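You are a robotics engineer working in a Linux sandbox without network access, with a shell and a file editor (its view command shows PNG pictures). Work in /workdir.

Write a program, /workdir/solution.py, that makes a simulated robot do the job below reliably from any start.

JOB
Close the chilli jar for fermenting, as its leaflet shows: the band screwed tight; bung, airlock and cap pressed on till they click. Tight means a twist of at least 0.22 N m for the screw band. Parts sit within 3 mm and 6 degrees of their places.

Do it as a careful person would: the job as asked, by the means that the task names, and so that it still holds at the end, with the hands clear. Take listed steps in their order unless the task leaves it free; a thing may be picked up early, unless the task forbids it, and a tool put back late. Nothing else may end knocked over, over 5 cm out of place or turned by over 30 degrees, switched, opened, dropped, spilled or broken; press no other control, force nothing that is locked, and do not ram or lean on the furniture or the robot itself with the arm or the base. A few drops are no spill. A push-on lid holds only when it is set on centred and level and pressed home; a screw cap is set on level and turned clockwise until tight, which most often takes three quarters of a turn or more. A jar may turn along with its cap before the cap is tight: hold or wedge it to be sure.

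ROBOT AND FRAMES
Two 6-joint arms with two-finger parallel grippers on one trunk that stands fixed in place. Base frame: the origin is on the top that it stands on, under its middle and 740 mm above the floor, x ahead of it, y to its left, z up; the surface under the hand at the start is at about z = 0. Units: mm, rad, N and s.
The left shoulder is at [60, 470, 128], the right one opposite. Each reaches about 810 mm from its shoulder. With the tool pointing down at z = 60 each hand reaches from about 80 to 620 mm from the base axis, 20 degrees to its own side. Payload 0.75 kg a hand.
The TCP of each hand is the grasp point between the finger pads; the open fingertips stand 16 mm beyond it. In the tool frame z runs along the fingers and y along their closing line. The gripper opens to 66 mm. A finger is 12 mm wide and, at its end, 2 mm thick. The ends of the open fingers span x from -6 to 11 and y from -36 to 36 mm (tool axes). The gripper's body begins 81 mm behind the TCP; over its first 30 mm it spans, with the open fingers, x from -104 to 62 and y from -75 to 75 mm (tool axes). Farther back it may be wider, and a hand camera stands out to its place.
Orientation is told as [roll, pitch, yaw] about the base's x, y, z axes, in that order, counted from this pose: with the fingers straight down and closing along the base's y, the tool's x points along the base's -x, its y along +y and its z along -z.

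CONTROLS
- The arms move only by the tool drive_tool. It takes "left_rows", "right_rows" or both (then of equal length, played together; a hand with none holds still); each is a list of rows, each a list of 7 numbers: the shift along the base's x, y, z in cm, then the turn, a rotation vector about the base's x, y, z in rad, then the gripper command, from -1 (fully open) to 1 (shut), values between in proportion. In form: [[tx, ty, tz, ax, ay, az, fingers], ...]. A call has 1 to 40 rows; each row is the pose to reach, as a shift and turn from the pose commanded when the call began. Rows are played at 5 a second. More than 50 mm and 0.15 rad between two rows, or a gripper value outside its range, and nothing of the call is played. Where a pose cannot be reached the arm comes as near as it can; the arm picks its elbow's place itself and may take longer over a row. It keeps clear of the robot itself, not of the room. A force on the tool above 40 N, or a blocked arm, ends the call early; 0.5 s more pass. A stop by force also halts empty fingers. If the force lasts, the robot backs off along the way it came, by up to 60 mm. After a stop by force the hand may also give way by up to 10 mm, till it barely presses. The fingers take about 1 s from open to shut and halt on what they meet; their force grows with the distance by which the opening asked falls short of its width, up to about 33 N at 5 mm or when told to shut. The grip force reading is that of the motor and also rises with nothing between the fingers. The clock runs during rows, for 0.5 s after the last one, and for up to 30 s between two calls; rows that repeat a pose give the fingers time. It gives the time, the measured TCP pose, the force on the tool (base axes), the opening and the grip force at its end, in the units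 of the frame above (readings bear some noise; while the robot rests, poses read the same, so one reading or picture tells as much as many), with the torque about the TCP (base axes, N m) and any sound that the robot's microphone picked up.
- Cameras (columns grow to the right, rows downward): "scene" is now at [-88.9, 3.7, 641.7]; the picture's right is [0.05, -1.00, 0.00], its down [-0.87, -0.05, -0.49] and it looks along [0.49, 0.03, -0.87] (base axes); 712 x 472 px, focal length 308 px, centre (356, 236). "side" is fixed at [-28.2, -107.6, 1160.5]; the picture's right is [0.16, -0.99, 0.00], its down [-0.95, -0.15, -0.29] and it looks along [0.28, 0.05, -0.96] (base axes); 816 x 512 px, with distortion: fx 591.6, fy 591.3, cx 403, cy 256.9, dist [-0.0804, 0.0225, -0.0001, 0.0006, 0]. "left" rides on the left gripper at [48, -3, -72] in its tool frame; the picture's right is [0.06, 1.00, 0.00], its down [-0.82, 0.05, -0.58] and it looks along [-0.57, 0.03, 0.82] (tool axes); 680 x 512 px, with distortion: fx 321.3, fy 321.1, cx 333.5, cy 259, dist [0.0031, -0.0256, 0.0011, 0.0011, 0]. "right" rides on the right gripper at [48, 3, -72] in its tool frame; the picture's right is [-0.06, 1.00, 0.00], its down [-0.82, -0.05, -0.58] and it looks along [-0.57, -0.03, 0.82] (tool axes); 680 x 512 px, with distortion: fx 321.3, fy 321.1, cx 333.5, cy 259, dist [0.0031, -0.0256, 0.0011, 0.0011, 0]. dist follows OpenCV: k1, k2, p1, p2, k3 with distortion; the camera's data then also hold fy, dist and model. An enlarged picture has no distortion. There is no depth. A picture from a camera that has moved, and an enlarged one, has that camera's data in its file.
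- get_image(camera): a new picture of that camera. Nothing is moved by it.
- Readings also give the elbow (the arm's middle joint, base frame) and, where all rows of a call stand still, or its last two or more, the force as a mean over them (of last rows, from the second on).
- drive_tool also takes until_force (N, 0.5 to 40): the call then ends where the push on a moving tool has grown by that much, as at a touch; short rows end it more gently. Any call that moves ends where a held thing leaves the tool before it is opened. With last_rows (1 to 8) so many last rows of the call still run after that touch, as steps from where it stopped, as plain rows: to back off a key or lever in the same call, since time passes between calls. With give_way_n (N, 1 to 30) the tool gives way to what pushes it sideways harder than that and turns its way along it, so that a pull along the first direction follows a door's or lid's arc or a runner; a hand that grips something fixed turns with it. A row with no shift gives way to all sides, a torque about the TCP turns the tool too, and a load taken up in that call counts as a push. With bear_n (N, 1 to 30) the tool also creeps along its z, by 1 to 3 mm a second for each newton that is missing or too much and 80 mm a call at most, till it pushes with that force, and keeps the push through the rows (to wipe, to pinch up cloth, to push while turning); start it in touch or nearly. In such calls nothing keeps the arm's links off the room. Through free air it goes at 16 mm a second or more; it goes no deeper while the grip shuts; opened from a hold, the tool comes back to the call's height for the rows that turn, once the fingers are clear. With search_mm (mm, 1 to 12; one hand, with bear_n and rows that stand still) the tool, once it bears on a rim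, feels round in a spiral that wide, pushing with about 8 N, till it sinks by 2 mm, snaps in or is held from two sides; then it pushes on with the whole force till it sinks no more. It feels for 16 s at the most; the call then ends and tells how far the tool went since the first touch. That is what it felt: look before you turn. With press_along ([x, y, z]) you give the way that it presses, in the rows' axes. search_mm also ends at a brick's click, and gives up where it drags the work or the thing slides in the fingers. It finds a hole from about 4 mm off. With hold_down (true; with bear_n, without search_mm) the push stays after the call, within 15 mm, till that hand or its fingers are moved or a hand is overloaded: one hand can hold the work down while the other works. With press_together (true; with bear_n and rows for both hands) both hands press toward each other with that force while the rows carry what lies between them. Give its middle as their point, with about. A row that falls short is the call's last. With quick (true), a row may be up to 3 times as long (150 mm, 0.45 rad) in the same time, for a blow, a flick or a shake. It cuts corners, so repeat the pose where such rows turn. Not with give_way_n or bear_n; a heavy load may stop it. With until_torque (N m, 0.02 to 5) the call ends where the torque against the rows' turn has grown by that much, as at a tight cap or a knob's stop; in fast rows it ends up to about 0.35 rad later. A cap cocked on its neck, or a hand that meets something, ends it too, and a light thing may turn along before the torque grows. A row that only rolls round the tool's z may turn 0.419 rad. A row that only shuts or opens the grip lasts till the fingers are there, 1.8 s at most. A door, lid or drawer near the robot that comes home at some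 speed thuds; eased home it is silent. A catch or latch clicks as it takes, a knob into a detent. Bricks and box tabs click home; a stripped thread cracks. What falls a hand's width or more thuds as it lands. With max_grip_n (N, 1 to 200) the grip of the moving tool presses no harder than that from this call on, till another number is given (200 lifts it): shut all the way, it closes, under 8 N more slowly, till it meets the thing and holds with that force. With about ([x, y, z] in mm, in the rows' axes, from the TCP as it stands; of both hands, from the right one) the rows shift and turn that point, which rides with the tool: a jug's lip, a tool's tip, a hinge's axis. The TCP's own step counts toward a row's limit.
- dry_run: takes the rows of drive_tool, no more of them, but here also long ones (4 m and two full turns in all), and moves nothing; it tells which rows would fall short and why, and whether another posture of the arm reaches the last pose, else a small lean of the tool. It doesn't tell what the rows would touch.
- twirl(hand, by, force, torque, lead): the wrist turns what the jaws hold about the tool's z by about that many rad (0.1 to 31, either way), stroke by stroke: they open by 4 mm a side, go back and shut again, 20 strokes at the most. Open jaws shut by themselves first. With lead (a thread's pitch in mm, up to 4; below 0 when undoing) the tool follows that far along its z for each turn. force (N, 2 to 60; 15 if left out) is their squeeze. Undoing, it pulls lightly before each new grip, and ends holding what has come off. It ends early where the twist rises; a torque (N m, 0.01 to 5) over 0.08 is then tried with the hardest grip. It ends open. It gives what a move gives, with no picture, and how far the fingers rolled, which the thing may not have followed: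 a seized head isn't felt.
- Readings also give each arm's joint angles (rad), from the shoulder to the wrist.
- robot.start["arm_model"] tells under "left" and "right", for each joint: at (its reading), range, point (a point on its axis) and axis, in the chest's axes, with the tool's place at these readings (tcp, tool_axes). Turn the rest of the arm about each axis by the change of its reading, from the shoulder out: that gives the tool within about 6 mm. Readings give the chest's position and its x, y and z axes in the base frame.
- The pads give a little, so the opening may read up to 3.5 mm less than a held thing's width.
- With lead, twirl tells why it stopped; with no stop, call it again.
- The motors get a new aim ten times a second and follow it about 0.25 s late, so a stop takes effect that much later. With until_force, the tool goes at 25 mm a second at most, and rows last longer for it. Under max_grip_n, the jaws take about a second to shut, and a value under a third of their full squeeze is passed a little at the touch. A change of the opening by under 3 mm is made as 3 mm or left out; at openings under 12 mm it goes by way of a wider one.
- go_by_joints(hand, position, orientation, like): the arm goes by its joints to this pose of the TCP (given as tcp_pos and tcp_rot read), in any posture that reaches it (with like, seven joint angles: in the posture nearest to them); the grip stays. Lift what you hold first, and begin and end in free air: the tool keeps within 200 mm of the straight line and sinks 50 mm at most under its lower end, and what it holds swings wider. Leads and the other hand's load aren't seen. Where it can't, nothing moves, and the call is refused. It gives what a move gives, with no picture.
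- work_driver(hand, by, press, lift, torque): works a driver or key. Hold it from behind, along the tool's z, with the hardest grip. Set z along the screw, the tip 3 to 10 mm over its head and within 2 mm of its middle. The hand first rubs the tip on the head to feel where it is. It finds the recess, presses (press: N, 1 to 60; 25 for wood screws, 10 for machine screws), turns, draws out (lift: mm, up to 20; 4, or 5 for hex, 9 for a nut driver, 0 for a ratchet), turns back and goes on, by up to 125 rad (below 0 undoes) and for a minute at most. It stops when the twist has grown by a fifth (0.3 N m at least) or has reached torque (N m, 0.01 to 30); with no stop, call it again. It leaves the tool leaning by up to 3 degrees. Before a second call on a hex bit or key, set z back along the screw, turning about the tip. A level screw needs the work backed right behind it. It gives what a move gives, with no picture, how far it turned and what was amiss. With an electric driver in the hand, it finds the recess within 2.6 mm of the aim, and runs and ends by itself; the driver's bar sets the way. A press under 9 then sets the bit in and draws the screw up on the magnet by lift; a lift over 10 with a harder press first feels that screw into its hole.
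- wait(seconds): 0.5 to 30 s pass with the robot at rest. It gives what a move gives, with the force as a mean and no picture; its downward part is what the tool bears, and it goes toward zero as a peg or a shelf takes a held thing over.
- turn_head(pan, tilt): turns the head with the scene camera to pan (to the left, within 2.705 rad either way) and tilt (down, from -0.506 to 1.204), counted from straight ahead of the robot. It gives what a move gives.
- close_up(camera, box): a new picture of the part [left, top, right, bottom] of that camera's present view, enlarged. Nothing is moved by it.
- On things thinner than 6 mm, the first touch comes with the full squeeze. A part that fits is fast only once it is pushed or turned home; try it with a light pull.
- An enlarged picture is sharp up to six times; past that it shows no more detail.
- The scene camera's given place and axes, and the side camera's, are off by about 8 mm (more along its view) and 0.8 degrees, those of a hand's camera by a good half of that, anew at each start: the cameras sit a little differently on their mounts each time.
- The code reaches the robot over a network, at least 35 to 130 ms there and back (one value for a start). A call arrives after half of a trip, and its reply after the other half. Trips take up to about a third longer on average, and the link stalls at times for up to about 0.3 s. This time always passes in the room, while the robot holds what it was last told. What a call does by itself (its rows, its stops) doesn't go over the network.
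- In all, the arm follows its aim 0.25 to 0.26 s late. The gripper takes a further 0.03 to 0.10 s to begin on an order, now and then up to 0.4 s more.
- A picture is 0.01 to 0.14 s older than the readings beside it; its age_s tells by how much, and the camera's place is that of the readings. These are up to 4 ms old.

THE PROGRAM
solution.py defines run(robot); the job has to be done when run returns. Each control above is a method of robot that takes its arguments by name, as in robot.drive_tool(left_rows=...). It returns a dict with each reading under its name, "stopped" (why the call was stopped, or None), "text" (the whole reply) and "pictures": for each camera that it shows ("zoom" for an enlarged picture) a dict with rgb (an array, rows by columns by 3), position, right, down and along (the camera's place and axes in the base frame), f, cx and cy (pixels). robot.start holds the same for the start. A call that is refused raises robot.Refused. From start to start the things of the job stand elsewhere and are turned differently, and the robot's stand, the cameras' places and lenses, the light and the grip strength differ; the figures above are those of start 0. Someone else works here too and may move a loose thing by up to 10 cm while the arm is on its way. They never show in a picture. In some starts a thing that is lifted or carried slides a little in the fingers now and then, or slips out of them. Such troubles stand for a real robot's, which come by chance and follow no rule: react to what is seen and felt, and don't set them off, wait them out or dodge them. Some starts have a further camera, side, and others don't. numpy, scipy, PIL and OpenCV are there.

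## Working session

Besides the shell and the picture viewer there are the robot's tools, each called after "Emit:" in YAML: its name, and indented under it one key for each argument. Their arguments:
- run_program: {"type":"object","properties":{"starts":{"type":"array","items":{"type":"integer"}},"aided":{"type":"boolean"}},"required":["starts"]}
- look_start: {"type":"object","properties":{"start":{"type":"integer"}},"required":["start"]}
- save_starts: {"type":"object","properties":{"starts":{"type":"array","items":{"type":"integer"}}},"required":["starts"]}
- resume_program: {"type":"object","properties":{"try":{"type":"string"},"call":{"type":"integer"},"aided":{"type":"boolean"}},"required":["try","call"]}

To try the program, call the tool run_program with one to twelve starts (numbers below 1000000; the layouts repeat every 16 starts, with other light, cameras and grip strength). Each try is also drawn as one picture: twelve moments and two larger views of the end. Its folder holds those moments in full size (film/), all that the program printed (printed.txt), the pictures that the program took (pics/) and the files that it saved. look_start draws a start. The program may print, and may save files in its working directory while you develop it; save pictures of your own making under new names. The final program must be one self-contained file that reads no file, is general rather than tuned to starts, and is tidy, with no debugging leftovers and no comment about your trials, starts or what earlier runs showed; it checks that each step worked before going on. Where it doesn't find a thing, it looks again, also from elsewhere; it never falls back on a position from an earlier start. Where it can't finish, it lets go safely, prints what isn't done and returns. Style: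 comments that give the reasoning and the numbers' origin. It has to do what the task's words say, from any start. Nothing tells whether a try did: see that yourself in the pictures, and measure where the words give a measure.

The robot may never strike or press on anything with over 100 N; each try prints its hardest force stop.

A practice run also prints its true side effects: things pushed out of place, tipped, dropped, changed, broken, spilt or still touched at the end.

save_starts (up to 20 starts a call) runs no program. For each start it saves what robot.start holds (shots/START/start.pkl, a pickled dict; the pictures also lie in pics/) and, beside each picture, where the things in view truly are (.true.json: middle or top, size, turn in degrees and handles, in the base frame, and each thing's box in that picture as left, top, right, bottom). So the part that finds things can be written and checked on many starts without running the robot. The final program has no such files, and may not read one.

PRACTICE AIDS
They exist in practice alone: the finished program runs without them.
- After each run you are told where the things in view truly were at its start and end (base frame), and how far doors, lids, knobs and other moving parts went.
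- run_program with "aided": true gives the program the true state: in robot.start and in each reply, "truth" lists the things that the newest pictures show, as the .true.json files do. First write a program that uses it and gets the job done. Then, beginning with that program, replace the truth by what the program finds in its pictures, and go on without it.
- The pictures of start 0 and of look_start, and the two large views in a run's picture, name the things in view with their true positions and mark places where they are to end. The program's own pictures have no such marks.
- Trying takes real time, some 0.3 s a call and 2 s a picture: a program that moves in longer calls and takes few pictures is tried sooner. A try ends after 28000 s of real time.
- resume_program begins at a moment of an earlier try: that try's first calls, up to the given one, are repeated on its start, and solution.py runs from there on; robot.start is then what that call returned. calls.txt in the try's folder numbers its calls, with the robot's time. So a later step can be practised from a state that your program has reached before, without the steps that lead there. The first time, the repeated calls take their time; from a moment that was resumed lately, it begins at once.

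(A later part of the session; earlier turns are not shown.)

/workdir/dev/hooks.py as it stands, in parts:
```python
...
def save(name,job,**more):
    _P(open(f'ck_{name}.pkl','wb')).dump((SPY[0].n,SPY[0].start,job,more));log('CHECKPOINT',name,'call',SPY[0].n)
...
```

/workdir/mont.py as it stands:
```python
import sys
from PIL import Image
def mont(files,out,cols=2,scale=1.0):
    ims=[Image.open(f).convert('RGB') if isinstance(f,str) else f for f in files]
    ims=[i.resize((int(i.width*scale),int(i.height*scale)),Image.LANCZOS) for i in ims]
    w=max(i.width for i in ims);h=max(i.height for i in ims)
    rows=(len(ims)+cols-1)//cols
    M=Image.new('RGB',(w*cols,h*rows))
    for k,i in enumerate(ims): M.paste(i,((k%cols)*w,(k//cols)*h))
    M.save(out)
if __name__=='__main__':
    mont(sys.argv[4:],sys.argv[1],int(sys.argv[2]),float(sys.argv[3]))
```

```bash
cd /workdir && cat src/i_job.py
```

```text
# ---------------------------------------------------------------- the job

class Job(Hands):
    PITCH = 4 / (2 * np.pi)  # the band sinks by 4 mm a turn

    def __init__(self, robot):
        super().__init__(robot)
        self.twists = []  # what the wrist has read at each step of tightening the band
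        self.tilt = np.zeros(3)  # the lean that sets both fingertips on the band

    def look_round(self):
        self.bench.take_stock(self.head_views(TILES))
        for arm in self.arms:
            self.persist(self.calibrate, arm)
        for thing in self.bench.things.values():
            try:
                if thing.pose is None or not self.inspect(thing):
                    self.find(thing)
            except Trouble:
                self.recover()  # it is sought again when its turn comes

    # ---- planning

    def seating(self, thing, grasp):
        """Cost and tool pose for seating the part, held so."""
        part, bench = thing.part, self.bench
        if angle(grasp.hold[:3, 2], -Z) > np.radians(part.lean + 12) or grasp.width != part.width or bench.jar.pose is None:
            return np.inf, None
        if grasp.hold[0, 2] < -0.45:  # the hand's camera would hang underneath, and not see the jar
            return np.inf, None
        goals = shifted(SPINS, bench.jar.pose[:3, 3] + Z * part.seat)
        return self.placing(grasp, goals, part.rim - part.seat + 45, bench.room(thing, bench.jar, *bench.fitted()))

    def direct(self, thing, grasps):
        """Cost and grasp of the best way straight to the seat; (inf, None) if there is none."""
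        options = [(grasp.cost + self.seating(thing, grasp)[0], grasp) for grasp in grasps]
        return min([(np.inf, None), *options], key=lambda option: option[0])

    def staging(self, thing, grasps):
        """Grasp, tool pose and resting pose for setting the part down where it can be taken better.

        That hands it over to the other arm, or turns it: by a quarter each time, as the tool
        leans one way to pick it up and the other way to set it down.
        """
        room, options = self.bench.room(thing), []
        for spot, gap in self.bench.free_spots(thing):
            ways = []
            for axis in directions([slope for slope in thing.slopes if slope < 2], 8):
                rest = thing.shape.resting(axis, spot)
                for grasp in grasps:
                    if abs(angle(grasp.hold[:3, 2], -Z) - angle(axis, Z)) < 1:
                        cost, tool = self.placing(grasp, rest @ (SPINS if axis[2] > 0.9 else SPINS[::12]), 35, room)
                        ways.append((grasp.cost + cost + 4 * angle(axis, Z) + 30 / gap, grasp, tool, rest))
            # For each way of resting only the best grasp counts, and only the three best ways are followed up.
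            ways = {id(way[3]): way for way in sorted(ways, key=lambda way: -way[0]) if way[0] < np.inf}
            for cost, *way in sorted(ways.values(), key=lambda way: way[0])[:3]:
                # Where the next grasp cannot reach the seat yet, a spot near the jar is the best way on.
                onward = self.direct(thing, self.grasps(thing, way[2]))[0]
                options.append((cost + min(onward, 50 + norm(spot - self.bench.jar.former) / 30), *way))
        if not options:
            if not any(arm.held for arm in self.arms):
                self.bench.doubt(thing)
            raise Trouble('neither hand can bring the %s nearer to its seat' % thing.name)
        return min(options, key=lambda option: option[0])[1:]

    def sweep(self, arm, tool, pivot):
        """The tool pose from which the wrist has its longest clear turn clockwise, and that turn."""
        rolls = np.arange(2.9, -2.95, -0.1)
        tools = turned(tool, np.outer(rolls - self.survey.joints(arm.side, tool)[5], Z), pivot)
        room = self.bench.room(self.bench.jar, *self.bench.fitted())
        clear = room.clearance(arm, self.survey.joints(arm.side, tools), Arm.WIDEST) > 8
        lengths = [np.argmin([*clear[k:], False]) for k in range(len(clear))]
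        if max(lengths) < 6:
            raise Trouble('there is no room to turn the band')
        return tools[np.argmax(lengths)], 0.1 * (max(lengths) - 1)

    def tips_on(self, thing):
        """The arm and the tool pose that set both fingertips on the top of a part on the jar."""
        top = thing.pose[:3, 3] + Z * thing.shape.height
        room, options = self.bench.room(self.bench.jar, *self.bench.fitted()), []
        for arm, lean in itertools.product(self.arms, (0,) if thing.name == 'band' else (0, -0.25, 0.25, -0.5, 0.5)):
            R = rot(Y * lean) @ DOWNWARD
            # A leaning fingertip touches with its lower corner; on the band the tool turns about its own axis.
            touch = TIP * Z if thing.name == 'band' else TIP - X * 5.2 * np.sign(lean)
            tools = shifted(SPINS, top) @ pose(R, -R @ touch)
            cost, tool = self.cheapest(arm, [tools, shifted(tools, Z * 35)], Arm.WIDEST, room)
            options.append((cost + 4 * abs(lean) + norm((arm.tool - tool)[:3, 3]) / 200, arm, tool))
        cost, arm, tool = min(options, key=lambda option: option[0])
        if cost == np.inf:
            raise Trouble('neither hand reaches the top of the jar')
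        return arm, tool

    # ---- setting a part on

    def aim(self, arm, rim):
        """Measure the held part and the jar in one picture; return the middle of the rim that it goes onto."""
        thing, jar = arm.held, self.bench.jar
        view = arm.look(np.vstack([thing.corners(arm.tool @ arm.hold, 4), jar.corners()[8:]]))
        if not self.see_hold(arm, view):
            raise Trouble('the %s is not seen in the fingers' % thing.name)
        if in_view(view, jar.shape, jar.pose) < 0.27:  # the part hides it; the last measure stands
            return rim
        return apply(self.measure(view, jar), Z[None] * thing.part.rim)[0]

    def set_on(self, arm, tool):
        """Carry the part over its seat, centre it by eye, and lower it till it rests there."""
        thing, part = arm.held, arm.held.part
        if thing.name == 'band':
            tool, stroke = self.sweep(arm, tool, self.bench.jar.pose[:3, 3])
        # The first look is from a little aside, or the part would hide the rim.
        aside = -unit(tool[:3, 0] * [1, 1, 0]) * 18
        self.travel(arm, self.aligned(arm, tool, self.bench.jar.pose[:3, 3] + Z * (part.rim + 45) + aside))
        rim = self.bench.jar.pose[:3, 3] + Z * part.rim
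        for height in (18, 7):
            rim = self.aim(arm, rim)
            arm.go(self.aligned(arm, tool, rim + Z * height), height / 9)
        rim = rim + thing.bias
        arm.go(self.aligned(arm, tool, rim + Z * 3), 0.8)
        goal = self.aligned(arm, tool, rim - Z * (part.rim - part.seat))
        if thing.name == 'float':
            # The fingers do not fit into the airlock: they stop at its rim, and the float slides in.
            goal = shifted(goal, Z * (rim[2] + 1 - apply(goal, finger_section(arm.width, 0))[:, 2].min()))
        left = arm.lower(goal)
        # The arm is true to about 1 mm, the fits are closer. The soft seal may hang on the lip without being felt.
        for radius in (1.5, 2.5):
            if left > part.loose + 2 or (thing.name, radius) == ('seal', 1.5):
                arm.nestle(goal, radius)
                left = arm.lower(goal)
        if left > part.loose + 5:
            if thing.name == 'band':
                # The side that hangs on the seal tips the hand by some 0.3 N m; the next aim is 1 mm that way.
                thing.bias += 4 * np.cross(Z, arm.torque)
            raise Trouble('the %s has met the rim' % thing.name)
        if thing.name == 'band':
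            # The first stroke is made in the grip, which keeps the band level while its thread takes.
            for turn in np.linspace(0, stroke, 6)[1:]:
                arm.demand(arm.bear(turned(goal, -Z * turn, rim), 6, self.PITCH * stroke / 5))
            left = arm.tool[2, 3] - goal[2, 3]
        self.bench.seat(thing, max(left, 0) if part.tips else 0)
        self.let_go(arm)

    def centre(self, thing):
        """The weight lies off the middle under the jar's neck: fingers that close about the jar's axis push it there."""
        jar = self.bench.jar
        aside = unit((thing.pose - jar.pose)[:3, 3] * [1, 1, 0])
        knob = jar.pose[:3, 3] + Z * (thing.top - 5)
        tools = shifted(SPINS[np.abs(SPINS[:, :3, 1] @ aside) > 0.9], knob) @ pose(DOWNWARD, -DOWNWARD @ TIP)
        cost, tool, arm = min(((*self.cheapest(arm, [tools, shifted(tools, Z * 35)], 26, self.bench.room(jar, thing)), arm)
                               for arm in self.arms), key=lambda each: each[0])
        if cost == np.inf:
            raise Trouble('neither hand reaches into the jar')
        self.use(arm)
        self.travel(arm, shifted(tool, Z * 35))
        there = apply(self.measure(arm.look(jar.corners()[8:]), jar), Z[None] * knob[2])[0]
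        tool = shifted(tool, (there - knob) * [1, 1, 0])
        arm.open_to(26)  # the fingers then clear the neck by 2 mm
        arm.go(shifted(tool, Z * 14), 0.8)
        arm.lower(tool)
        arm.squeeze(5)
        arm.span = thing.part.width
        self.bench.seat(thing, 0)
        self.let_go(arm)

    # ---- making it fast

    def check_seat(self, thing, arm, tool):
        """Look at the part from over the jar; return the tool pose moved to where its top truly is."""
        bench, top = self.bench, thing.pose[:3, 3] + Z * thing.shape.height
        self.use(arm)
        self.travel(arm, shifted(tool, Z * 35))
        arm.open_to(Arm.WIDEST)
        view = arm.look(np.vstack([thing.corners(margin=10), bench.jar.corners()[8:]]))
        jar = self.measure(view, bench.jar)
        clicked = thing.name in PUSH_FITS and self.is_fast(thing)  # that tells more surely than a picture
        if not clicked and not bench.on_jar(view, thing, jar, 0.2):
            thing.former = bench.jar.former
            bench.forget(thing)
        if thing.proud is None:
            raise Trouble('the %s is not in its seat' % thing.name)
        return shifted(tool, (apply(jar, Z[None] * top[2])[0] - top) * [1, 1, 0])

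    def is_fast(self, thing):
        """Whether the band is tight, or as many push fits hold as there are on the jar."""
        if thing.name == 'band':
            return self.twist(2) > 0.22
        due = sum(other.name in PUSH_FITS for other in self.bench.fitted())
        return thing.name not in PUSH_FITS or sum(arm.clicks for arm in self.arms) >= due

    def press(self, thing, arm):
        """Press ever harder till it clicks, and no harder: the fits below could be prised loose.

        The robot stops itself at 40 N, and its friction reads as some 5 N.
        """
        tool = arm.tool
        for force in range(6, 35, 2):
            if not self.is_fast(thing) and arm.force[2] < 35:
                arm.demand(arm.bear(tool, force))
                log('press', force, arm.tool[2, 3] - tool[2, 3])

    def tighten(self, thing, arm, tool, stroke):
        """One stroke on the band's top face, under a push that also keeps the jar from turning along.

        The jar's foot holds some 0.014 N m for each newton, so 28 to 33 N, short of the robot's own stop
        at 40 N, are good for well over the 0.22 N m asked; beyond that the jar slips, which spares
        the thread.
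        """
        top, turn, push = apply(tool, TIP[None] * Z)[0], 0, 28
        arm.bear(turned(tool, self.tilt, top), 15)
        # A jar that slips also wanders off under the hand; then the hand is centred anew.
        while turn < stroke - 0.25 and arm.miss(tool)[0] < 3.5 and not self.is_fast(thing):
            if self.twist(1) < 0.1:
                # One fingertip alone would push the jar aside, so the hand gives way to the moment that rocks it.
                self.tilt = np.clip(self.tilt + 0.008 * arm.tool[:3, 0] * (arm.torque @ arm.tool[:3, 0]), -0.04, 0.04)
                turn += 0.25
            else:
                turn, push = turn + 0.12, min(push + 2, 33)
            push -= max(arm.force[2] - 35, 0)
            arm.demand(arm.bear(turned(turned(tool, -Z * turn, top), self.tilt, top), push))
            self.twists.append(arm.torque[2])
            log('twist', round(turn, 2), arm.torque[2], round(arm.tool[2, 3] - tool[2, 3] + thing.proud, 1), round(arm.miss(tool)[0], 1), arm.force[2], round(push, 1), round(arm.torque @ arm.tool[:3, 0], 2), (self.tilt * 1000).round())

    def twist(self, count):
        """The mean of the highest readings, less that of the freely turning band, which takes in the wrist's friction."""
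        return np.mean(sorted(self.twists)[-count:]) - min(np.median(self.twists), 0.2) if self.twists else 0

    def finish(self, thing):
        """See that the part is in its seat, and make it fast there if it is not yet."""
        arm, tool = self.tips_on(thing)
        if self.is_fast(thing):
            self.check_seat(thing, arm, tool)
            thing.home = True
            return
        if thing.name == 'band':
            tool, stroke = self.sweep(arm, tool, tool[:3, 3])
        tool = self.check_seat(thing, arm, tool)
        arm.open_to(thing.part.tips)
        arm.go(shifted(tool, Z * 12), 2)
        arm.go(shifted(tool, Z * 6), 0.8)
        arm.lower(shifted(tool, -Z * (thing.proud + 1)), 2)
        if thing.name == 'band':
            self.tighten(thing, arm, tool, stroke)
        else:
            self.press(thing, arm)
        left = arm.tool[2, 3] - tool[2, 3] + thing.proud
        log('LEFT', left)
        arm.relax()
        arm.go(shifted(arm.tool, Z * 35), 5)
        self.bench.seat(thing, 0 if self.is_fast(thing) and left < 2 else max(left, 0))
        if thing.name in PUSH_FITS and not self.is_fast(thing):
            raise Trouble('the %s has not clicked, or a fit below it has come loose' % thing.name)
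        if thing.name == 'band' and self.is_fast(thing) and left > 3.5:  # the arm reads heights to about 2 mm
            self.twists.clear()
            raise Trouble('the band has jammed above its seat')

    # ---- the order of things

    def next_step(self, thing):
        """Take the part one step on from wherever it is; return whether it is home."""
        if thing.pose is None:
            self.find(thing)
        arm = next((arm for arm in self.arms if arm.held), None)
        if arm:
            cost, tool = self.seating(thing, arm.grasp)
            if cost < np.inf and arm.fumbles < 3:
                self.set_on(arm, tool)
            else:
                self.lay_down(arm)
        elif thing.proud is not None:
            self.finish(thing)
        elif thing.aloft and thing.top < self.bench.jar.shape.height:
            self.centre(thing)
        else:
            grasps = list(self.grasps(thing, thing.pose))
            self.pick(thing, self.direct(thing, grasps)[1] or self.staging(thing, grasps)[0])
        return thing.home

    def lay_down(self, arm):
        self.put_down(arm, *self.staging(arm.held, [arm.grasp])[1:])

    def persist(self, step, subject):
        """Repeat a step till it says that it is done. A part takes five to twenty; the rest are for mishaps."""
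        troubles = []
        for _ in range(50):
            try:
                if self.bench.jar.pose is None:
                    self.find(self.bench.jar)
                if step(subject):
                    return
            except Trouble as trouble:
                troubles.append(trouble)
                self.recover()
                if len(troubles) == 12:
                    raise
        raise Trouble('fifty steps did not bring it home')

    def withdraw(self, arm):
        """Lay down what is still held, and take the hand away."""
        for _ in range(4):
            try:
                if arm.held:
                    self.lay_down(arm)
                return self.park(arm)
            except Trouble:
                self.recover()


def run(robot):
    job = Job(robot)
    parts = [job.bench.things[name] for name in PARTS]
    try:
        job.look_round()
        for thing in parts:
            job.persist(job.next_step, thing)
    except Trouble as trouble:
        print('Not done: %s (%s).' % (', '.join(thing.name for thing in parts if not thing.home), trouble))
    else:
        print('Done: the band is tight at %.2f N m; bung, airlock and cap have clicked.' % job.twist(2))
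    for arm in job.arms:
        job.withdraw(arm)
```

```bash
cd /workdir && cut -c1-260 runs/057_start175/calls.txt | sed -n 195,330p
```

```text
195 307.1 s drive_tool
196 307.2 s get_image
197 309.1 s drive_tool
198 309.1 s close_up
199 313.0 s drive_tool
200 314.0 s drive_tool
201 315.0 s drive_tool
202 316.0 s drive_tool
203 317.0 s drive_tool
204 318.0 s drive_tool
205 319.0 s drive_tool
206 320.0 s drive_tool
207 322.4 s drive_tool
208 323.9 s drive_tool
209 326.5 s drive_tool
210 327.7 s drive_tool
211 329.1 s drive_tool
212 332.6 s drive_tool
213 334.3 s drive_tool
214 334.4 s close_up
215 336.6 s close_up
216 336.7 s close_up
217 336.8 s close_up
218 336.9 s close_up
219 337.1 s close_up
220 337.2 s close_up
221 339.3 s close_up
222 341.3 s close_up
223 341.4 s close_up
224 341.6 s close_up
225 341.7 s close_up
226 341.8 s close_up
227 341.9 s close_up
228 345.6 s drive_tool
229 348.9 s drive_tool
230 350.7 s drive_tool
231 350.8 s close_up
232 353.0 s drive_tool
233 356.0 s drive_tool
234 357.8 s drive_tool
235 357.9 s close_up
236 359.9 s close_up
237 360.1 s close_up
238 360.2 s close_up
239 360.3 s close_up
240 360.4 s close_up
241 360.6 s close_up
242 370.9 s drive_tool
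243 374.1 s drive_tool
244 375.9 s drive_tool
245 376.0 s close_up
246 379.4 s drive_tool
247 382.4 s drive_tool
248 384.2 s drive_tool
249 384.3 s close_up
250 386.2 s close_up
251 386.3 s close_up
252 386.4 s close_up
253 386.6 s close_up
254 386.7 s close_up
255 386.8 s close_up
256 397.4 s drive_tool
257 400.2 s drive_tool
258 402.0 s drive_tool
259 402.1 s close_up
260 406.7 s drive_tool
261 408.6 s drive_tool
262 409.6 s drive_tool
263 412.4 s drive_tool
264 414.2 s drive_tool
265 414.3 s close_up
266 416.5 s drive_tool
267 418.5 s drive_tool
268 418.6 s get_image
269 422.1 s drive_tool
270 425.1 s drive_tool
271 426.9 s drive_tool
272 427.0 s close_up
273 429.0 s close_up
274 429.2 s close_up
275 429.3 s close_up
276 429.4 s close_up
277 429.5 s close_up
278 429.6 s close_up
279 439.6 s drive_tool
280 442.4 s drive_tool
281 444.2 s drive_tool
282 444.4 s close_up
283 448.7 s drive_tool
284 450.6 s drive_tool
285 451.6 s drive_tool
286 454.4 s drive_tool
287 456.2 s drive_tool
288 456.3 s close_up
289 458.2 s drive_tool
290 460.2 s drive_tool
291 460.4 s get_image
292 463.7 s drive_tool
293 466.7 s drive_tool
294 468.5 s drive_tool
295 468.6 s close_up
296 470.6 s close_up
297 470.7 s close_up
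298 470.8 s close_up
299 470.9 s close_up
300 471.1 s close_up
301 471.2 s close_up
302 481.0 s drive_tool
303 483.8 s drive_tool
304 485.6 s drive_tool
305 485.7 s close_up
306 490.3 s drive_tool
307 492.1 s drive_tool
308 493.1 s drive_tool
309 495.9 s drive_tool
310 497.8 s drive_tool
311 497.9 s close_up
312 499.8 s drive_tool
313 501.8 s drive_tool
314 501.9 s get_image
315 505.1 s drive_tool
316 508.1 s drive_tool
317 509.9 s drive_tool
318 510.0 s close_up
319 511.7 s close_up
320 511.8 s close_up
321 511.9 s close_up
322 512.0 s close_up
323 512.1 s close_up
324 512.3 s close_up
325 520.8 s drive_tool
326 523.6 s drive_tool
327 525.4 s drive_tool
328 525.5 s close_up
329 529.6 s drive_tool
330 531.5 s drive_tool
```

```bash
cd /workdir && sed -n 1,150p src/g_bench.py; cat src/f_room.py
```

```text
# ---------------------------------------------------------------- what stands where

# In the leaflet's order. The numbers follow from the sections above.
#   seat, rim:     the height of its place above the jar's foot, and the height that it has to clear on the way in
#   loose:         how far above that place it comes to rest before it is pressed or screwed home
#   slack:         how far off the jar's axis it may sit: the task's 3 mm, less a margin where nothing centres it;
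#                  the float is kept within 3 mm by the airlock's wall
#   width, grip:   what the fingers span, and the height on the part that their tips reach down to
#   squeeze, lean: the grip's force, and how far in degrees the tool may lean to the part's axis at the jar
#   waist:         height and diameter at which it is taken when it lies on its side or upside down
#   tips:          the opening that sets both fingertips on its top face, if it has to be pressed or tightened;
#                  the cap is pressed at its middle, as the tall airlock would lever the bung out under a push aside
# The rubber parts squash: the bung is held lightly, and the seal by its wall, so that both stay round.
Part = namedtuple('Part', 'seat rim loose slack width grip squeeze lean waist tips')
PARTS = {
    'weight': Part(80, 106.5, 0, 2.2, 14, 14.5, 20, 0, (5, 37), None),
    'seal': Part(104, 106.5, 0, 2.5, 3.4, 1.5, 10, 0, None, None),
    'insert': Part(104, 108, 0, 3, 26, 10, 20, 20, (6.5, 52), None),
    'band': Part(95, 112, 5, 3, 60, 6, 33, 0, (10, 60), 50),
    'bung': Part(113, 121, 2.5, 3, 23, 10.5, 3, 50, (13, 23), 15),
    'airlock': Part(115, 131, 2, 3, 32, 42, 33, 80, (42, 32), 27),
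    'float': Part(138, 181, 0, 6, 20, 30, 12, 50, (22, 20), None),
    'cap': Part(172.5, 181, 2.5, 3, 39, 3.5, 20, 50, (6.5, 39), 4),
}
PUSH_FITS = ('bung', 'airlock', 'cap')
RAILS = 16  # the height of the rails on which the seal is laid out
LEANING = 0.4  # the slope of a part with one side on another part or on the jar's rim
SPINS = pose(spin(Z, np.radians(np.arange(0, 360, 15))))


class Thing:
    def __init__(self, name):
        self.name, self.shape, self.part = name, SHAPES[name], PARTS.get(name)
        self.pose, self.mark, self.sure = None, None, False
        self.level = 0.0  # the height of what it rests on, if that is known
        self.perched = False  # it lies askew or on something unknown, so its pose is only as it was seen
        self.proud = None  # once it is in its seat: how much higher than home
        self.carried = False
        self.bias = np.zeros(3)  # how far beside the jar's axis, as it is seen, the part has been felt to belong
        self.home = False  # it is fast, and has been seen in its seat since
        self.former, self.mistaken = None, []  # its last known spot; spots where it turned out not to be
        # Slopes of its axis at rest, the usual one first. The airlock cannot stand on its stem, nor the weight on its knob.
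        self.slopes = {'jar': [0], 'seal': [0], 'airlock': [np.pi / 2, np.pi], 'insert': [0, np.pi],
                       'weight': [0, 2.3]}.get(name, [0, np.pi, np.pi / 2])

    @property
    def aloft(self):
        """Whether it lies on the jar, but not in its seat."""
        return self.perched and self.middle[2] > 60

    @property
    def astray(self):
        return self.aloft or self.pose is None and self.carried

    @property
    def middle(self):
        return apply(self.pose, self.shape.middle[None])[0]

    @property
    def top(self):
        return self.pose[2, 3] + self.shape.depth(angle(self.pose[:3, 2], -Z))

    def corners(self, T=None, margin=0.0):
        ring = (self.shape.radius + margin) * SPINS[::3, :3, 0]
        return apply(self.pose if T is None else T, np.vstack([ring - Z * margin, ring + Z * (self.shape.height + margin)]))

    def posts(self):
        if self.name == 'jar':
            return [(*self.pose[:2, 3], 38, 86), (*self.pose[:2, 3], 28, 107)]
        shape = self.shape
        if abs(self.pose[2, 2]) > 0.9:
            return [(*self.middle[:2], shape.radius, self.top)]
        n = int(shape.height / shape.radius) + 1
        spots = apply(self.pose, np.outer((np.arange(n) + 0.5) / n * shape.height, Z))
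        return [(x, y, np.hypot(shape.radius, shape.height / n / 2), self.top) for x, y, _ in spots]

    def at_rest(self, axis):
        """The direction nearest to this one that its axis can have at rest."""
        slope = min(self.slopes, key=lambda slope: abs(slope - angle(axis, Z)))
        return unit(axis * [1, 1, 0]) * np.sin(slope) + Z * np.cos(slope)


class Bench:
    """What stands where on the table, as far as the pictures have shown."""

    def __init__(self, survey, arms):
        self.survey, self.arms = survey, arms
        self.things = {name: Thing(name) for name in SHAPES}
        self.jar = self.things['jar']
        self.restack()
        self.aids = []  # posts for the wooden holder and the seal's rest
        self.bare = None  # on the grid: how much like the empty mat it looks
        self.spots = []  # where things have surely stood
        self.open = norm(GRID, axis=-1) > 60  # all but the feet of the mast and the arms
        for arm in arms:
            self.open &= norm(GRID[..., :2] - arm.chain.shoulder[:2], axis=-1) > 110

    def standing(self, *but):
        held = [arm.held for arm in self.arms]
        return [thing for thing in self.things.values() if thing.pose is not None and thing not in (*held, *but)]

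    def fitted(self):
        return [thing for thing in self.things.values() if thing.proud is not None]

    def room(self, *but):
        """The parts and the holder are set out to be got at, so there is a hand's room around them."""
        # The seal's rest is lower than its rails, so that fingers can get at the seal.
        posts = [(x, y, radius, top - 4 * (top == RAILS)) for x, y, radius, top in self.aids]
        posts += [post for thing in self.standing(*but) for post in thing.posts()]
        (_, right), (far, left) = self.extent()
        # A part that is lost or askew may be standing on the jar.
        tops = [thing.part.rim + thing.shape.height for thing in self.things.values() if thing.astray]
        return Room(posts, far + 40, (right - 100, left + 250), max([self.jar.shape.top, *tops]) + 20)

    def extent(self):
        """The corners of the box in which the job's things have been seen; at first, all of the grid."""
        spots = self.spots if len(self.spots) > 4 else GRID[[0, -1], [0, -1], :2]
        return np.min(spots, 0), np.max(spots, 0)

    def free_spots(self, thing):
        """The roomiest spot of bare mat for the part in each patch between the arms, and in one before each arm."""
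        reach = thing.shape.span / 2
        # Beside the jar there has to be room for the hand's body, too.
        gap = np.min([norm(GRID - [x, y, 0], axis=-1) - radius - 20 * (top > 80) for x, y, radius, top in self.room(thing).posts], 0)
        gap = np.minimum(gap - reach, 40) - 100 * (1 - cv2.blur(self.bare, (int(2 * reach / CELL) + 10,) * 2))
        for near in [*itertools.product((110, 180, 250, 320), (-70, 0, 70)), (240, 200), (240, -200)]:
            off = np.abs(GRID[..., :2] - near).max(-1)
            best = np.unravel_index(np.where(off < 35, gap - off / 5, -np.inf).argmax(), gap.shape)
            if gap[best] > 8:
                yield GRID[best], gap[best]

    def find_holder(self, views):
        """Note where the mat is bare, and the patch of wood between the arms whose edges fit the holder's best."""
        def seen(colour, height):
            return np.max([from_above(view, view.tint(colour), height) for view in views], 0)

        self.bare, holder, finds = seen('mat', 0), Holder(), [(0.25, None)]
        wood = cv2.GaussianBlur(seen('wood', 18), (0, 0), 20 / CELL) * self.open * (np.abs(GRID[..., 1]) < 270)
        for spot, view, R in itertools.product(peaks(wood, 3, 0.3, 90), views, SPINS[:12, :3, :3]):
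            if in_view(view, holder, pose(R, spot)) > 0.6:
                for reach in (50, 10):
                    match, T = slide(view, holder, pose(R, spot), reach)
                    spot = view.on_level(view.project(T[:3, 3] + holder.middle), holder.middle[2]) - holder.middle
                finds.append((match, pose(R, spot)))
        _, T = max(finds, key=lambda find: find[0])
        self.aids = [post for post in self.aids if post[3] == RAILS]
        for thing in self.standing():
            self.bare[norm((GRID - thing.middle)[..., :2], axis=-1) < thing.shape.span / 2 + 10] = 1  # once it is gone
            if thing.level == RAILS and thing.name == 'seal':
                self.aids = [(*thing.middle[:2], 46, RAILS)]
# ---------------------------------------------------------------- keeping clear of things

def hand_balls(width):
    """The hand as balls (x, y, z, radius) in the tool frame; the body's size is the robot's own figure."""
    balls = []
    for back in (0, 6, 12, 20, 30, 42, 54, 66, 80):
        corners = finger_section(width, back)
        corners = np.vstack([corners, (corners + np.roll(corners, 1, 0)) / 2])
        balls += [[*corner * [1, side, 1], back / 20] for corner in corners for side in (-1, 1)]
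    for x, y in itertools.product(np.linspace(-92, 50, 8), np.linspace(-63, 63, 7)):
        balls.append([x, y, -93, 18])
    balls += [[48, 0, -80, 22], [-85, 0, -125, 35], [40, 0, -125, 35], [-35, 0, -125, 45], [0, 0, -160, 45]]
    return np.array(balls)


def arm_balls(arm, q, width, load):
    """Centres and radii of the balls of the hand, its load and the forearm at these joint angles."""
    elbow, wrist, T = arm.chain.links(q, arm.survey.flaws[arm.side][6:])
    balls = np.vstack([hand_balls(width), load])
    forearm = wrist[..., None, :] + np.linspace(0, 1, 7)[:, None] * (elbow - wrist)[..., None, :]
    return np.concatenate([apply(T, balls[:, :3]), forearm], -2), np.r_[balls[:, 3], np.full(7, 40.0)]


class Room:
    """Upright posts (x, y, radius, top) that stand for everything on the table."""

    # The robot's own mast, leaning back from its foot.
    MAST = [(10, 0, 58, 20), (5, 0, 28, 80), (-15, 0, 28, 180), (-40, 0, 28, 300), (-70, 0, 30, 700)]

    def __init__(self, posts, far, sides, overhead):
        self.posts, self.far, self.sides = self.MAST + posts, far, sides
        self.overhead = overhead  # a hand above this height passes over the jar, wherever that stands

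    def gap(self, centres, radii):
        """The least gap between any of these balls and the room, over the last axis."""
        x, y, z = np.moveaxis(centres, -1, 0)
        # Beyond the parts stand things that were not surveyed: leaflets ahead, which lean back, and other work at the sides.
        gaps = [np.maximum(self.far + np.minimum(0.45 * z, 45) - x, z - 290),
                np.maximum(np.minimum(y - self.sides[0], self.sides[1] - y), z - 100)]
        gaps.append(np.where(radii > 2, z - 4, 6 * z + 3))  # only a fingertip may come right down to the table
        least = np.min(gaps, 0)
        for px, py, radius, top in self.posts:
            out, up = np.hypot(x - px, y - py) - radius, z - top
            least = np.minimum(least, np.where((out > 0) & (up > 0), np.hypot(out, up), np.maximum(out, up)))
        return (least - radii).min(-1)

    def clearance(self, arm, q, width, load=np.zeros((0, 4))):
        """The least gap of the arm at these joint angles, to the room and to its own stand."""
        centres, radii = arm_balls(arm, q, width, load)
        own_stand = norm(centres[..., :-7, :2] - arm.chain.shoulder[:2], axis=-1) - radii[:-7] - 60
        return np.minimum(self.gap(centres, radii), own_stand.min(-1))

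    def raised(self, arm, q, higher=0, ahead=0):
        """Joint angles with the same tool axes, but the whole hand overhead, and drawn in where the arm is too short."""
        _, wrist, T = arm.chain.links(q)
        centres, radii = arm_balls(arm, q, arm.width, arm.load)
        to = wrist - arm.chain.shoulder + [ahead, 0, max(self.overhead + higher - (centres[:, 2] - radii).min(), 0)]
        to[:2] *= min(1, np.sqrt(max(585 ** 2 - to[2] ** 2, 1)) / norm(to[:2]))
        return arm.chain.solve(shifted(T, arm.chain.shoulder + to - wrist))

    def route(self, arm, goal):
        """The corners of a way to these joint angles: up, over and down."""
        ends = self.clearance(arm, np.array([arm.q, goal]), arm.width, arm.load)
        best = (-np.inf, None)
        for ahead, higher in itertools.product((0, 50, -50, 110), range(0, 200, 30)):
            corners = [self.raised(arm, arm.q, higher, ahead), self.raised(arm, goal, higher, ahead), goal]
            path = arm.spaced([arm.q, *corners], 12)
            # The margin is 20 mm, but for the first and last steps, which start from the ends' own gaps.
            steps = np.arange(len(path))
            need = np.minimum(20, np.minimum(ends[0] - 2 + steps, ends[1] - 2 + steps[::-1]))
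            slack = (self.clearance(arm, path, arm.width, arm.load) - need).min()
            if arm.chain.spare(path).min() > -0.3 and slack > best[0]:
                best = (slack, corners)
            if best[0] >= 0:
                break
        if best[0] < -12:
            raise Trouble('there is no clear way for the %s arm' % arm.side)
        return best[1]
```

```bash
cd /workdir && ls runs/057_start175/pics/*.png | xargs -n1 basename | tr '\n' ' ' | cut -c1-3000; cat dev/mont.py; sed -n 1,400p src/e_arm.py
```

```text
000_left.png 000_right.png 000_scene.png 000_side.png 002_scene.png 005_zoom.png 006_zoom.png 007_zoom.png 008_zoom.png 009_zoom.png 010_zoom.png 017_left.png 021_left.png 023_left.png 027_left.png 029_zoom.png 033_zoom.png 034_zoom.png 035_zoom.png 036_zoom.png 037_zoom.png 038_zoom.png 044_right.png 048_right.png 050_right.png 054_right.png 056_zoom.png 061_zoom.png 062_zoom.png 063_zoom.png 064_zoom.png 065_zoom.png 066_zoom.png 071_zoom.png 074_zoom.png 081_zoom.png 086_zoom.png 091_zoom.png 093_right.png 098_zoom.png 120_zoom.png 122_zoom.png 139_zoom.png 142_left.png 148_zoom.png 171_zoom.png 173_zoom.png 194_zoom.png 199_zoom.png 219_zoom.png 223_zoom.png 225_left.png 227_zoom.png 245_zoom.png 246_zoom.png 247_zoom.png 248_zoom.png 249_zoom.png 250_zoom.png 251_zoom.png 252_zoom.png 253_zoom.png 254_zoom.png 255_zoom.png 256_zoom.png 257_zoom.png 258_zoom.png 263_zoom.png 267_zoom.png 268_zoom.png 269_zoom.png 270_zoom.png 271_zoom.png 272_zoom.png 273_zoom.png 278_zoom.png 282_zoom.png 283_zoom.png 284_zoom.png 285_zoom.png 286_zoom.png 287_zoom.png 288_zoom.png 293_zoom.png 299_zoom.png 303_left.png 307_zoom.png 308_zoom.png 309_zoom.png 310_zoom.png 311_zoom.png 312_zoom.png 313_zoom.png 318_zoom.png 324_zoom.png 327_left.png 332_zoom.png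 333_zoom.png 334_zoom.png 335_zoom.png 336_zoom.png 337_zoom.png 338_zoom.png 342_zoom.png 349_zoom.png 352_left.png 356_zoom.png 357_zoom.png 358_zoom.png 359_zoom.png 360_zoom.png 361_zoom.png 362_zoom.png 367_zoom.png 373_zoom.png 376_left.png 381_zoom.png 382_zoom.png 383_zoom.png 384_zoom.png 385_zoom.png 386_zoom.png 387_zoom.png 391_zoom.png 397_zoom.png 401_left.png 405_zoom.png 406_zoom.png 407_zoom.png 408_zoom.png 409_zoom.png 410_zoom.png 411_zoom.png 415_zoom.png 422_zoom.png 425_left.png 429_zoom.png 430_zoom.png 431_zoom.png 432_zoom.png 433_zoom.png 434_zoom.png 435_zoom.png 440_zoom.png 446_zoom.png 449_left.png 453_zoom.png 454_zoom.png 455_zoom.png 456_zoom.png 457_zoom.png 458_zoom.png 459_zoom.png 464_zoom.png 470_zoom.png 473_left.png 
# ---------------------------------------------------------------- moving one arm

def tool_reading(reply, side):
    axes = Rotation.from_euler('xyz', reply[side + '_tcp_rot']).as_matrix() @ DOWNWARD
    return pose(axes, np.array(reply[side + '_tcp_pos']))


Grasp = namedtuple('Grasp', 'cost arm hold width tool')  # hold: the part's pose in the tool frame


class Arm:
    """Moves the true tool along true paths, through joints that stick."""

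    # A joint follows its aim only once the aim leads by this much (found by stepping to and fro).
    STICTION = np.array([4.5, 8.5, 7.5, 2.0, 2.5, 4.0]) / 1000
    DROOP = np.array([0, 14, 11, 0, 0, 0]) / 1000  # and gravity holds it this far past its aim
    STIFFNESS = np.array([43, 265, 227, 10, 37, 10.4])  # N m per rad between a joint and its aim
    WIDEST = 66.0

    def __init__(self, robot, side, survey):
        self.robot, self.side, self.survey, self.chain = robot, side, survey, survey.chains[side]
        self.lead = np.zeros(6)  # how far each joint's aim is ahead of it, within its stiction
        self.strain = np.zeros(6)  # and how much farther, while the tool pushes on something
        self.q = self.chain.solve(tool_reading(robot.start, side))
        self.grip, self.gripped = -1.0, 0.0  # the gripper's command, and its opening when it last took hold
        self.held, self.hold = None, None  # the thing in the fingers, and its pose in the tool frame
        self.span = 0.0  # its width there, unsqueezed
        self.clicks = 0  # push fits heard to take, less those heard to come loose again
        self.fumbles, self.mishaps = 0, []  # mishaps in this hold, and the joint angles of all so far
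        self.note(robot.start)

    @property
    def tool(self):
        return self.survey.tool(self.side, self.q)

    @property
    def grasp(self):
        return Grasp(0, self, self.hold, self.span, self.tool)

    @property
    def load(self):
        """The held thing as balls in the tool frame."""
        return np.c_[self.held.corners(self.hold), np.full(16, 2.0)] if self.held else np.zeros((0, 4))

    @property
    def empty(self):
        """Fingers that have lost their thing close; on a soft one they only creep by a little."""
        return self.width < 0.5 * self.gripped

    def note_joints(self, q):
        self.lead = np.clip(self.lead - (q - self.q), -self.STICTION, self.STICTION)
        self.q = q

    def note(self, reply):
        self.note_joints(self.chain.solve(tool_reading(reply, self.side)))
        self.width = reply[self.side + '_grip_width']
        self.force = np.array(reply.get(self.side + '_mean force', reply[self.side + '_wrist_force']))
        self.torque = np.array(reply[self.side + '_torque'])
        heard = str(reply.get('heard'))
        self.clicks += heard.count('click') + heard.count('snap') - heard.count('pop')

    def drive(self, rows, **options):
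        """rows: shifts in mm and rotation vectors."""
        rows = [[*map(float, row[:3] / 10), *map(float, row[3:]), float(self.grip)] for row in np.array(rows, float)]
        try:
            reply = self.robot.drive_tool(**{self.side + '_rows': rows}, **options)
        except self.robot.Refused as refusal:
            reply = {**self.robot.wait(seconds=0.5), 'stopped': str(refusal)}
        self.note(reply)
        return reply

    def play(self, path, push=None, **options):
        """Run through these joint angles, one a row, with each aim leading its joint's motion.

        With push (a force), the aims are set off as far as the joints will give under that force,
        so that the tool presses that way and no other.
        """
        start, lead, aims = self.q, self.lead, []
        origin = self.chain.tool(start + lead + self.strain - self.DROOP)
        strain = np.zeros(6) if push is None else self.levers() @ push / self.STIFFNESS
        for k, (q, step) in enumerate(zip(path, np.diff([start, *path], axis=0) + (strain - self.strain) / len(path))):
            lead = lead + (np.sign(step) * self.STICTION - lead) * np.minimum(np.abs(step) / 0.0008, 1) ** 2
            aims.append(q + lead + self.strain + (strain - self.strain) * (k + 1) / len(path) - self.DROOP)
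        aim, aims = aims[-1], self.chain.tool(aims + aims[-1:])
        self.lead = lead + path[-1] - start  # note() takes off what the joints really did
        reply = self.drive(np.c_[aims[:, :3, 3] - origin[:3, 3], rotvec(aims[:, :3, :3] @ origin[:3, :3].T)], **options)
        # A joint that has come along is at the edge of its stiction, whatever the sums say.
        dragged = (np.abs(self.q - start) > 0.004) & (np.abs(lead) > 0.99 * self.STICTION)
        self.lead = np.where(dragged, lead, self.lead)
        self.strain = np.zeros(6) if push is None or reply['stopped'] else aim + self.DROOP - self.q - self.lead
        return reply

    def levers(self):
        """How far the TCP moves for each joint, in metres per rad."""
        return (self.chain.tool(self.q + 1e-4 * np.eye(6)) - self.chain.tool(self.q))[:, :3, 3] * 10

    def spaced(self, corners, pace):
        """Joint angles along a polyline, at most pace mm and 0.1 rad of the tool's motion apart."""
        fine = np.vstack([np.linspace(a, b, 30) for a, b in zip(corners, corners[1:])])
        T = self.chain.tool(fine)
        turns = norm(rotvec(T[1:, :3, :3] @ np.swapaxes(T[:-1, :3, :3], 1, 2)), axis=1)
        rows = np.r_[0, np.cumsum(np.maximum(norm(np.diff(T[:, :3, 3], axis=0), axis=1) / pace, turns / 0.1) + 1e-9)]
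        n = int(rows[-1]) + 1
        # The first and last rows are half as long, for a soft start and stop.
        marks = np.r_[(np.arange(n) + 0.5) * rows[-1] / n, rows[-1]]
        return np.stack([np.interp(marks, rows, joint) for joint in fine.T], 1)

    def travel(self, corners):
        """Go through free air. A call lands some 4 % of its length off, so a long way ends with a short call."""
        path = self.spaced([self.q, *corners], 35)
        ends = [*range(20, len(path) - 4, 20), *([len(path) - 3] if len(path) > 6 else [])]
        for piece in np.split(path, ends):
            self.demand(self.play(self.spaced([self.q, piece[0]], 25)[:-1].tolist() + piece.tolist()))

    def glide(self, T, pace=15.0, **options):
        """One straight move of the true tool to the pose T."""
        here = self.tool
        shift, turn = T[:3, 3] - here[:3, 3], rotvec(T[:3, :3] @ here[:3, :3].T)
        n = int(max(norm(shift) / pace, norm(turn) / 0.08, 4 * ('push' in options or self.strain.any()))) + 1
        share = np.arange(1, n + 1)[:, None] / n
        poses = pose(rot(share * turn) @ here[:3, :3], here[:3, 3] + share * shift)
        return self.play(self.survey.joints(self.side, poses), **options)

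    def miss(self, T):
        """How far the tool is from T: sideways and in height (mm), and turned (rad)."""
        off = T[:3, 3] - self.tool[:3, 3]
        return norm(off[:2]), abs(off[2]), norm(rotvec(T[:3, :3] @ self.tool[:3, :3].T))

    def go(self, T, within=2.0, pace=15.0):
        for _ in range(5):
            self.demand(self.glide(T, pace))
            sideways, height, turn = self.miss(T)
            if sideways < within and height < within + 0.5 and turn < 0.01 + 0.005 * within:
                return
        if max(sideways, height) > within + 3:
            raise Trouble('the %s arm does not get to its pose' % self.side)

    def lower(self, T, push=0.0):
        """Sink to T from above, 4 mm at a time, so that a touch stays gentle; return the height that is left."""
        heights = [self.tool[2, 3] - T[2, 3]]
        while heights[-1] > 0.6 and (len(heights) < 3 or heights[-3] - heights[-1] > 1):
            self.demand(self.glide(shifted(T, Z * max(heights[-1] - 4, 0)), 5, push=-Z * push))
            heights.append(self.tool[2, 3] - T[2, 3])
        return heights[-1]

    def nestle(self, T, radius):
        """Circle twice about T under a light push, so that a part that rests on an edge slips in."""
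        turns = np.linspace(0, 4 * np.pi, 19)[1:]
        around = spin(Z, turns)[..., 0] * radius * np.minimum(np.minimum(turns, turns[-1] - turns) / 2, 1)[:, None]
        height = max(self.tool[2, 3] - T[2, 3] - 2, 0)
        self.demand(self.play(self.survey.joints(self.side, shifted(T, around + Z * height)), -Z * 2))

    def bear(self, T, push, drop=0.4):
        """Push down with this force; the tool keeps to T but for its height, which is the work's."""
        return self.glide(shifted(T, Z * (self.tool[2, 3] - T[2, 3] - drop)), 4, push=-Z * push)

    def relax(self):
        """Bring each aim back to its joint; a strained arm would spring aside when the fingers open."""
        if self.strain.any():
            origin, aim = self.chain.tool(np.array([self.q + self.lead + self.strain, self.q]) - self.DROOP)
            self.lead, self.strain = np.zeros(6), np.zeros(6)
            self.drive(np.outer([0.25, 0.5, 0.75, 1, 1], np.r_[(aim - origin)[:3, 3], rotvec(aim[:3, :3] @ origin[:3, :3].T)]))

    def demand(self, reply):
        if self.held and self.empty:
            raise Trouble('the %s has left the fingers' % self.held.name)
        if reply['stopped']:
            raise Trouble('the %s arm was stopped: %s' % (self.side, reply['stopped']))

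    def open_to(self, width):
        self.grip = np.clip(1 - 2 * width / self.WIDEST, -1, 1)
        return self.drive(np.zeros((2, 6)))

    def squeeze(self, force):
        self.grip = 1.0
        self.drive(np.zeros((4, 6)), max_grip_n=force)
        self.gripped = self.width

    def look(self, points=None):
        """A picture from this hand; an enlarged one if there are points to frame."""
        if points is None:
            picture = self.robot.get_image(camera=self.side)['pictures'][self.side]
        else:
            lens = self.robot.start['pictures'][self.side]
            local = apply(inv(self.survey.camera(self.side, self.q)), points)
            box = frame_box(lens, [lens['cx'], lens['cy']] + lens['f'] * local[:, :2] / np.maximum(local[:, 2:], 1))
            picture = self.robot.close_up(camera=self.side, box=box)['pictures']['zoom']
        self.note_joints(self.chain.solve(camera_pose(picture) @ inv(self.survey.mounts[self.side])))
        view = View(picture, self.side, self.q)
        view.pose = self.survey.camera(self.side, self.q)
        Fingers(self.width).cover(view, self.tool)
        return view


def frame_box(lens, pixels):
    """A box of the picture's own proportions around these pixels, enlarging five times at most."""
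    size = np.array(lens['rgb'].shape[1::-1])
    low, high = np.clip(pixels.min(0), 0, size), np.clip(pixels.max(0), 0, size)
    half = np.clip(((high - low) / size).max(), 0.2, 1) * size / 2
    middle = np.clip((low + high) / 2, half, size - half)
    return [int(v) for v in (*(middle - half), *(middle + half))]

cat: dev/mont.py: No such file or directory
```

```bash
cd /workdir && python3 - <<'EOF'
from PIL import Image,ImageDraw
import glob
ns=[219,223,225,227,245,246,247,263,267,278,282,299]
W,H=426,320
im=Image.new('RGB',(W*3,H*4))
for k,n in enumerate(ns):
    f=glob.glob(f'runs/057_start175/pics/{n:03d}_*.png')[0]
    a=Image.open(f).convert('RGB').resize((W,H));ImageDraw.Draw(a).text((3,3),str(n),fill='yellow')
    im.paste(a,(k%3*W,k//3*H))
im.save('tmp/a.png')
EOF
```

```text
(no output)
```

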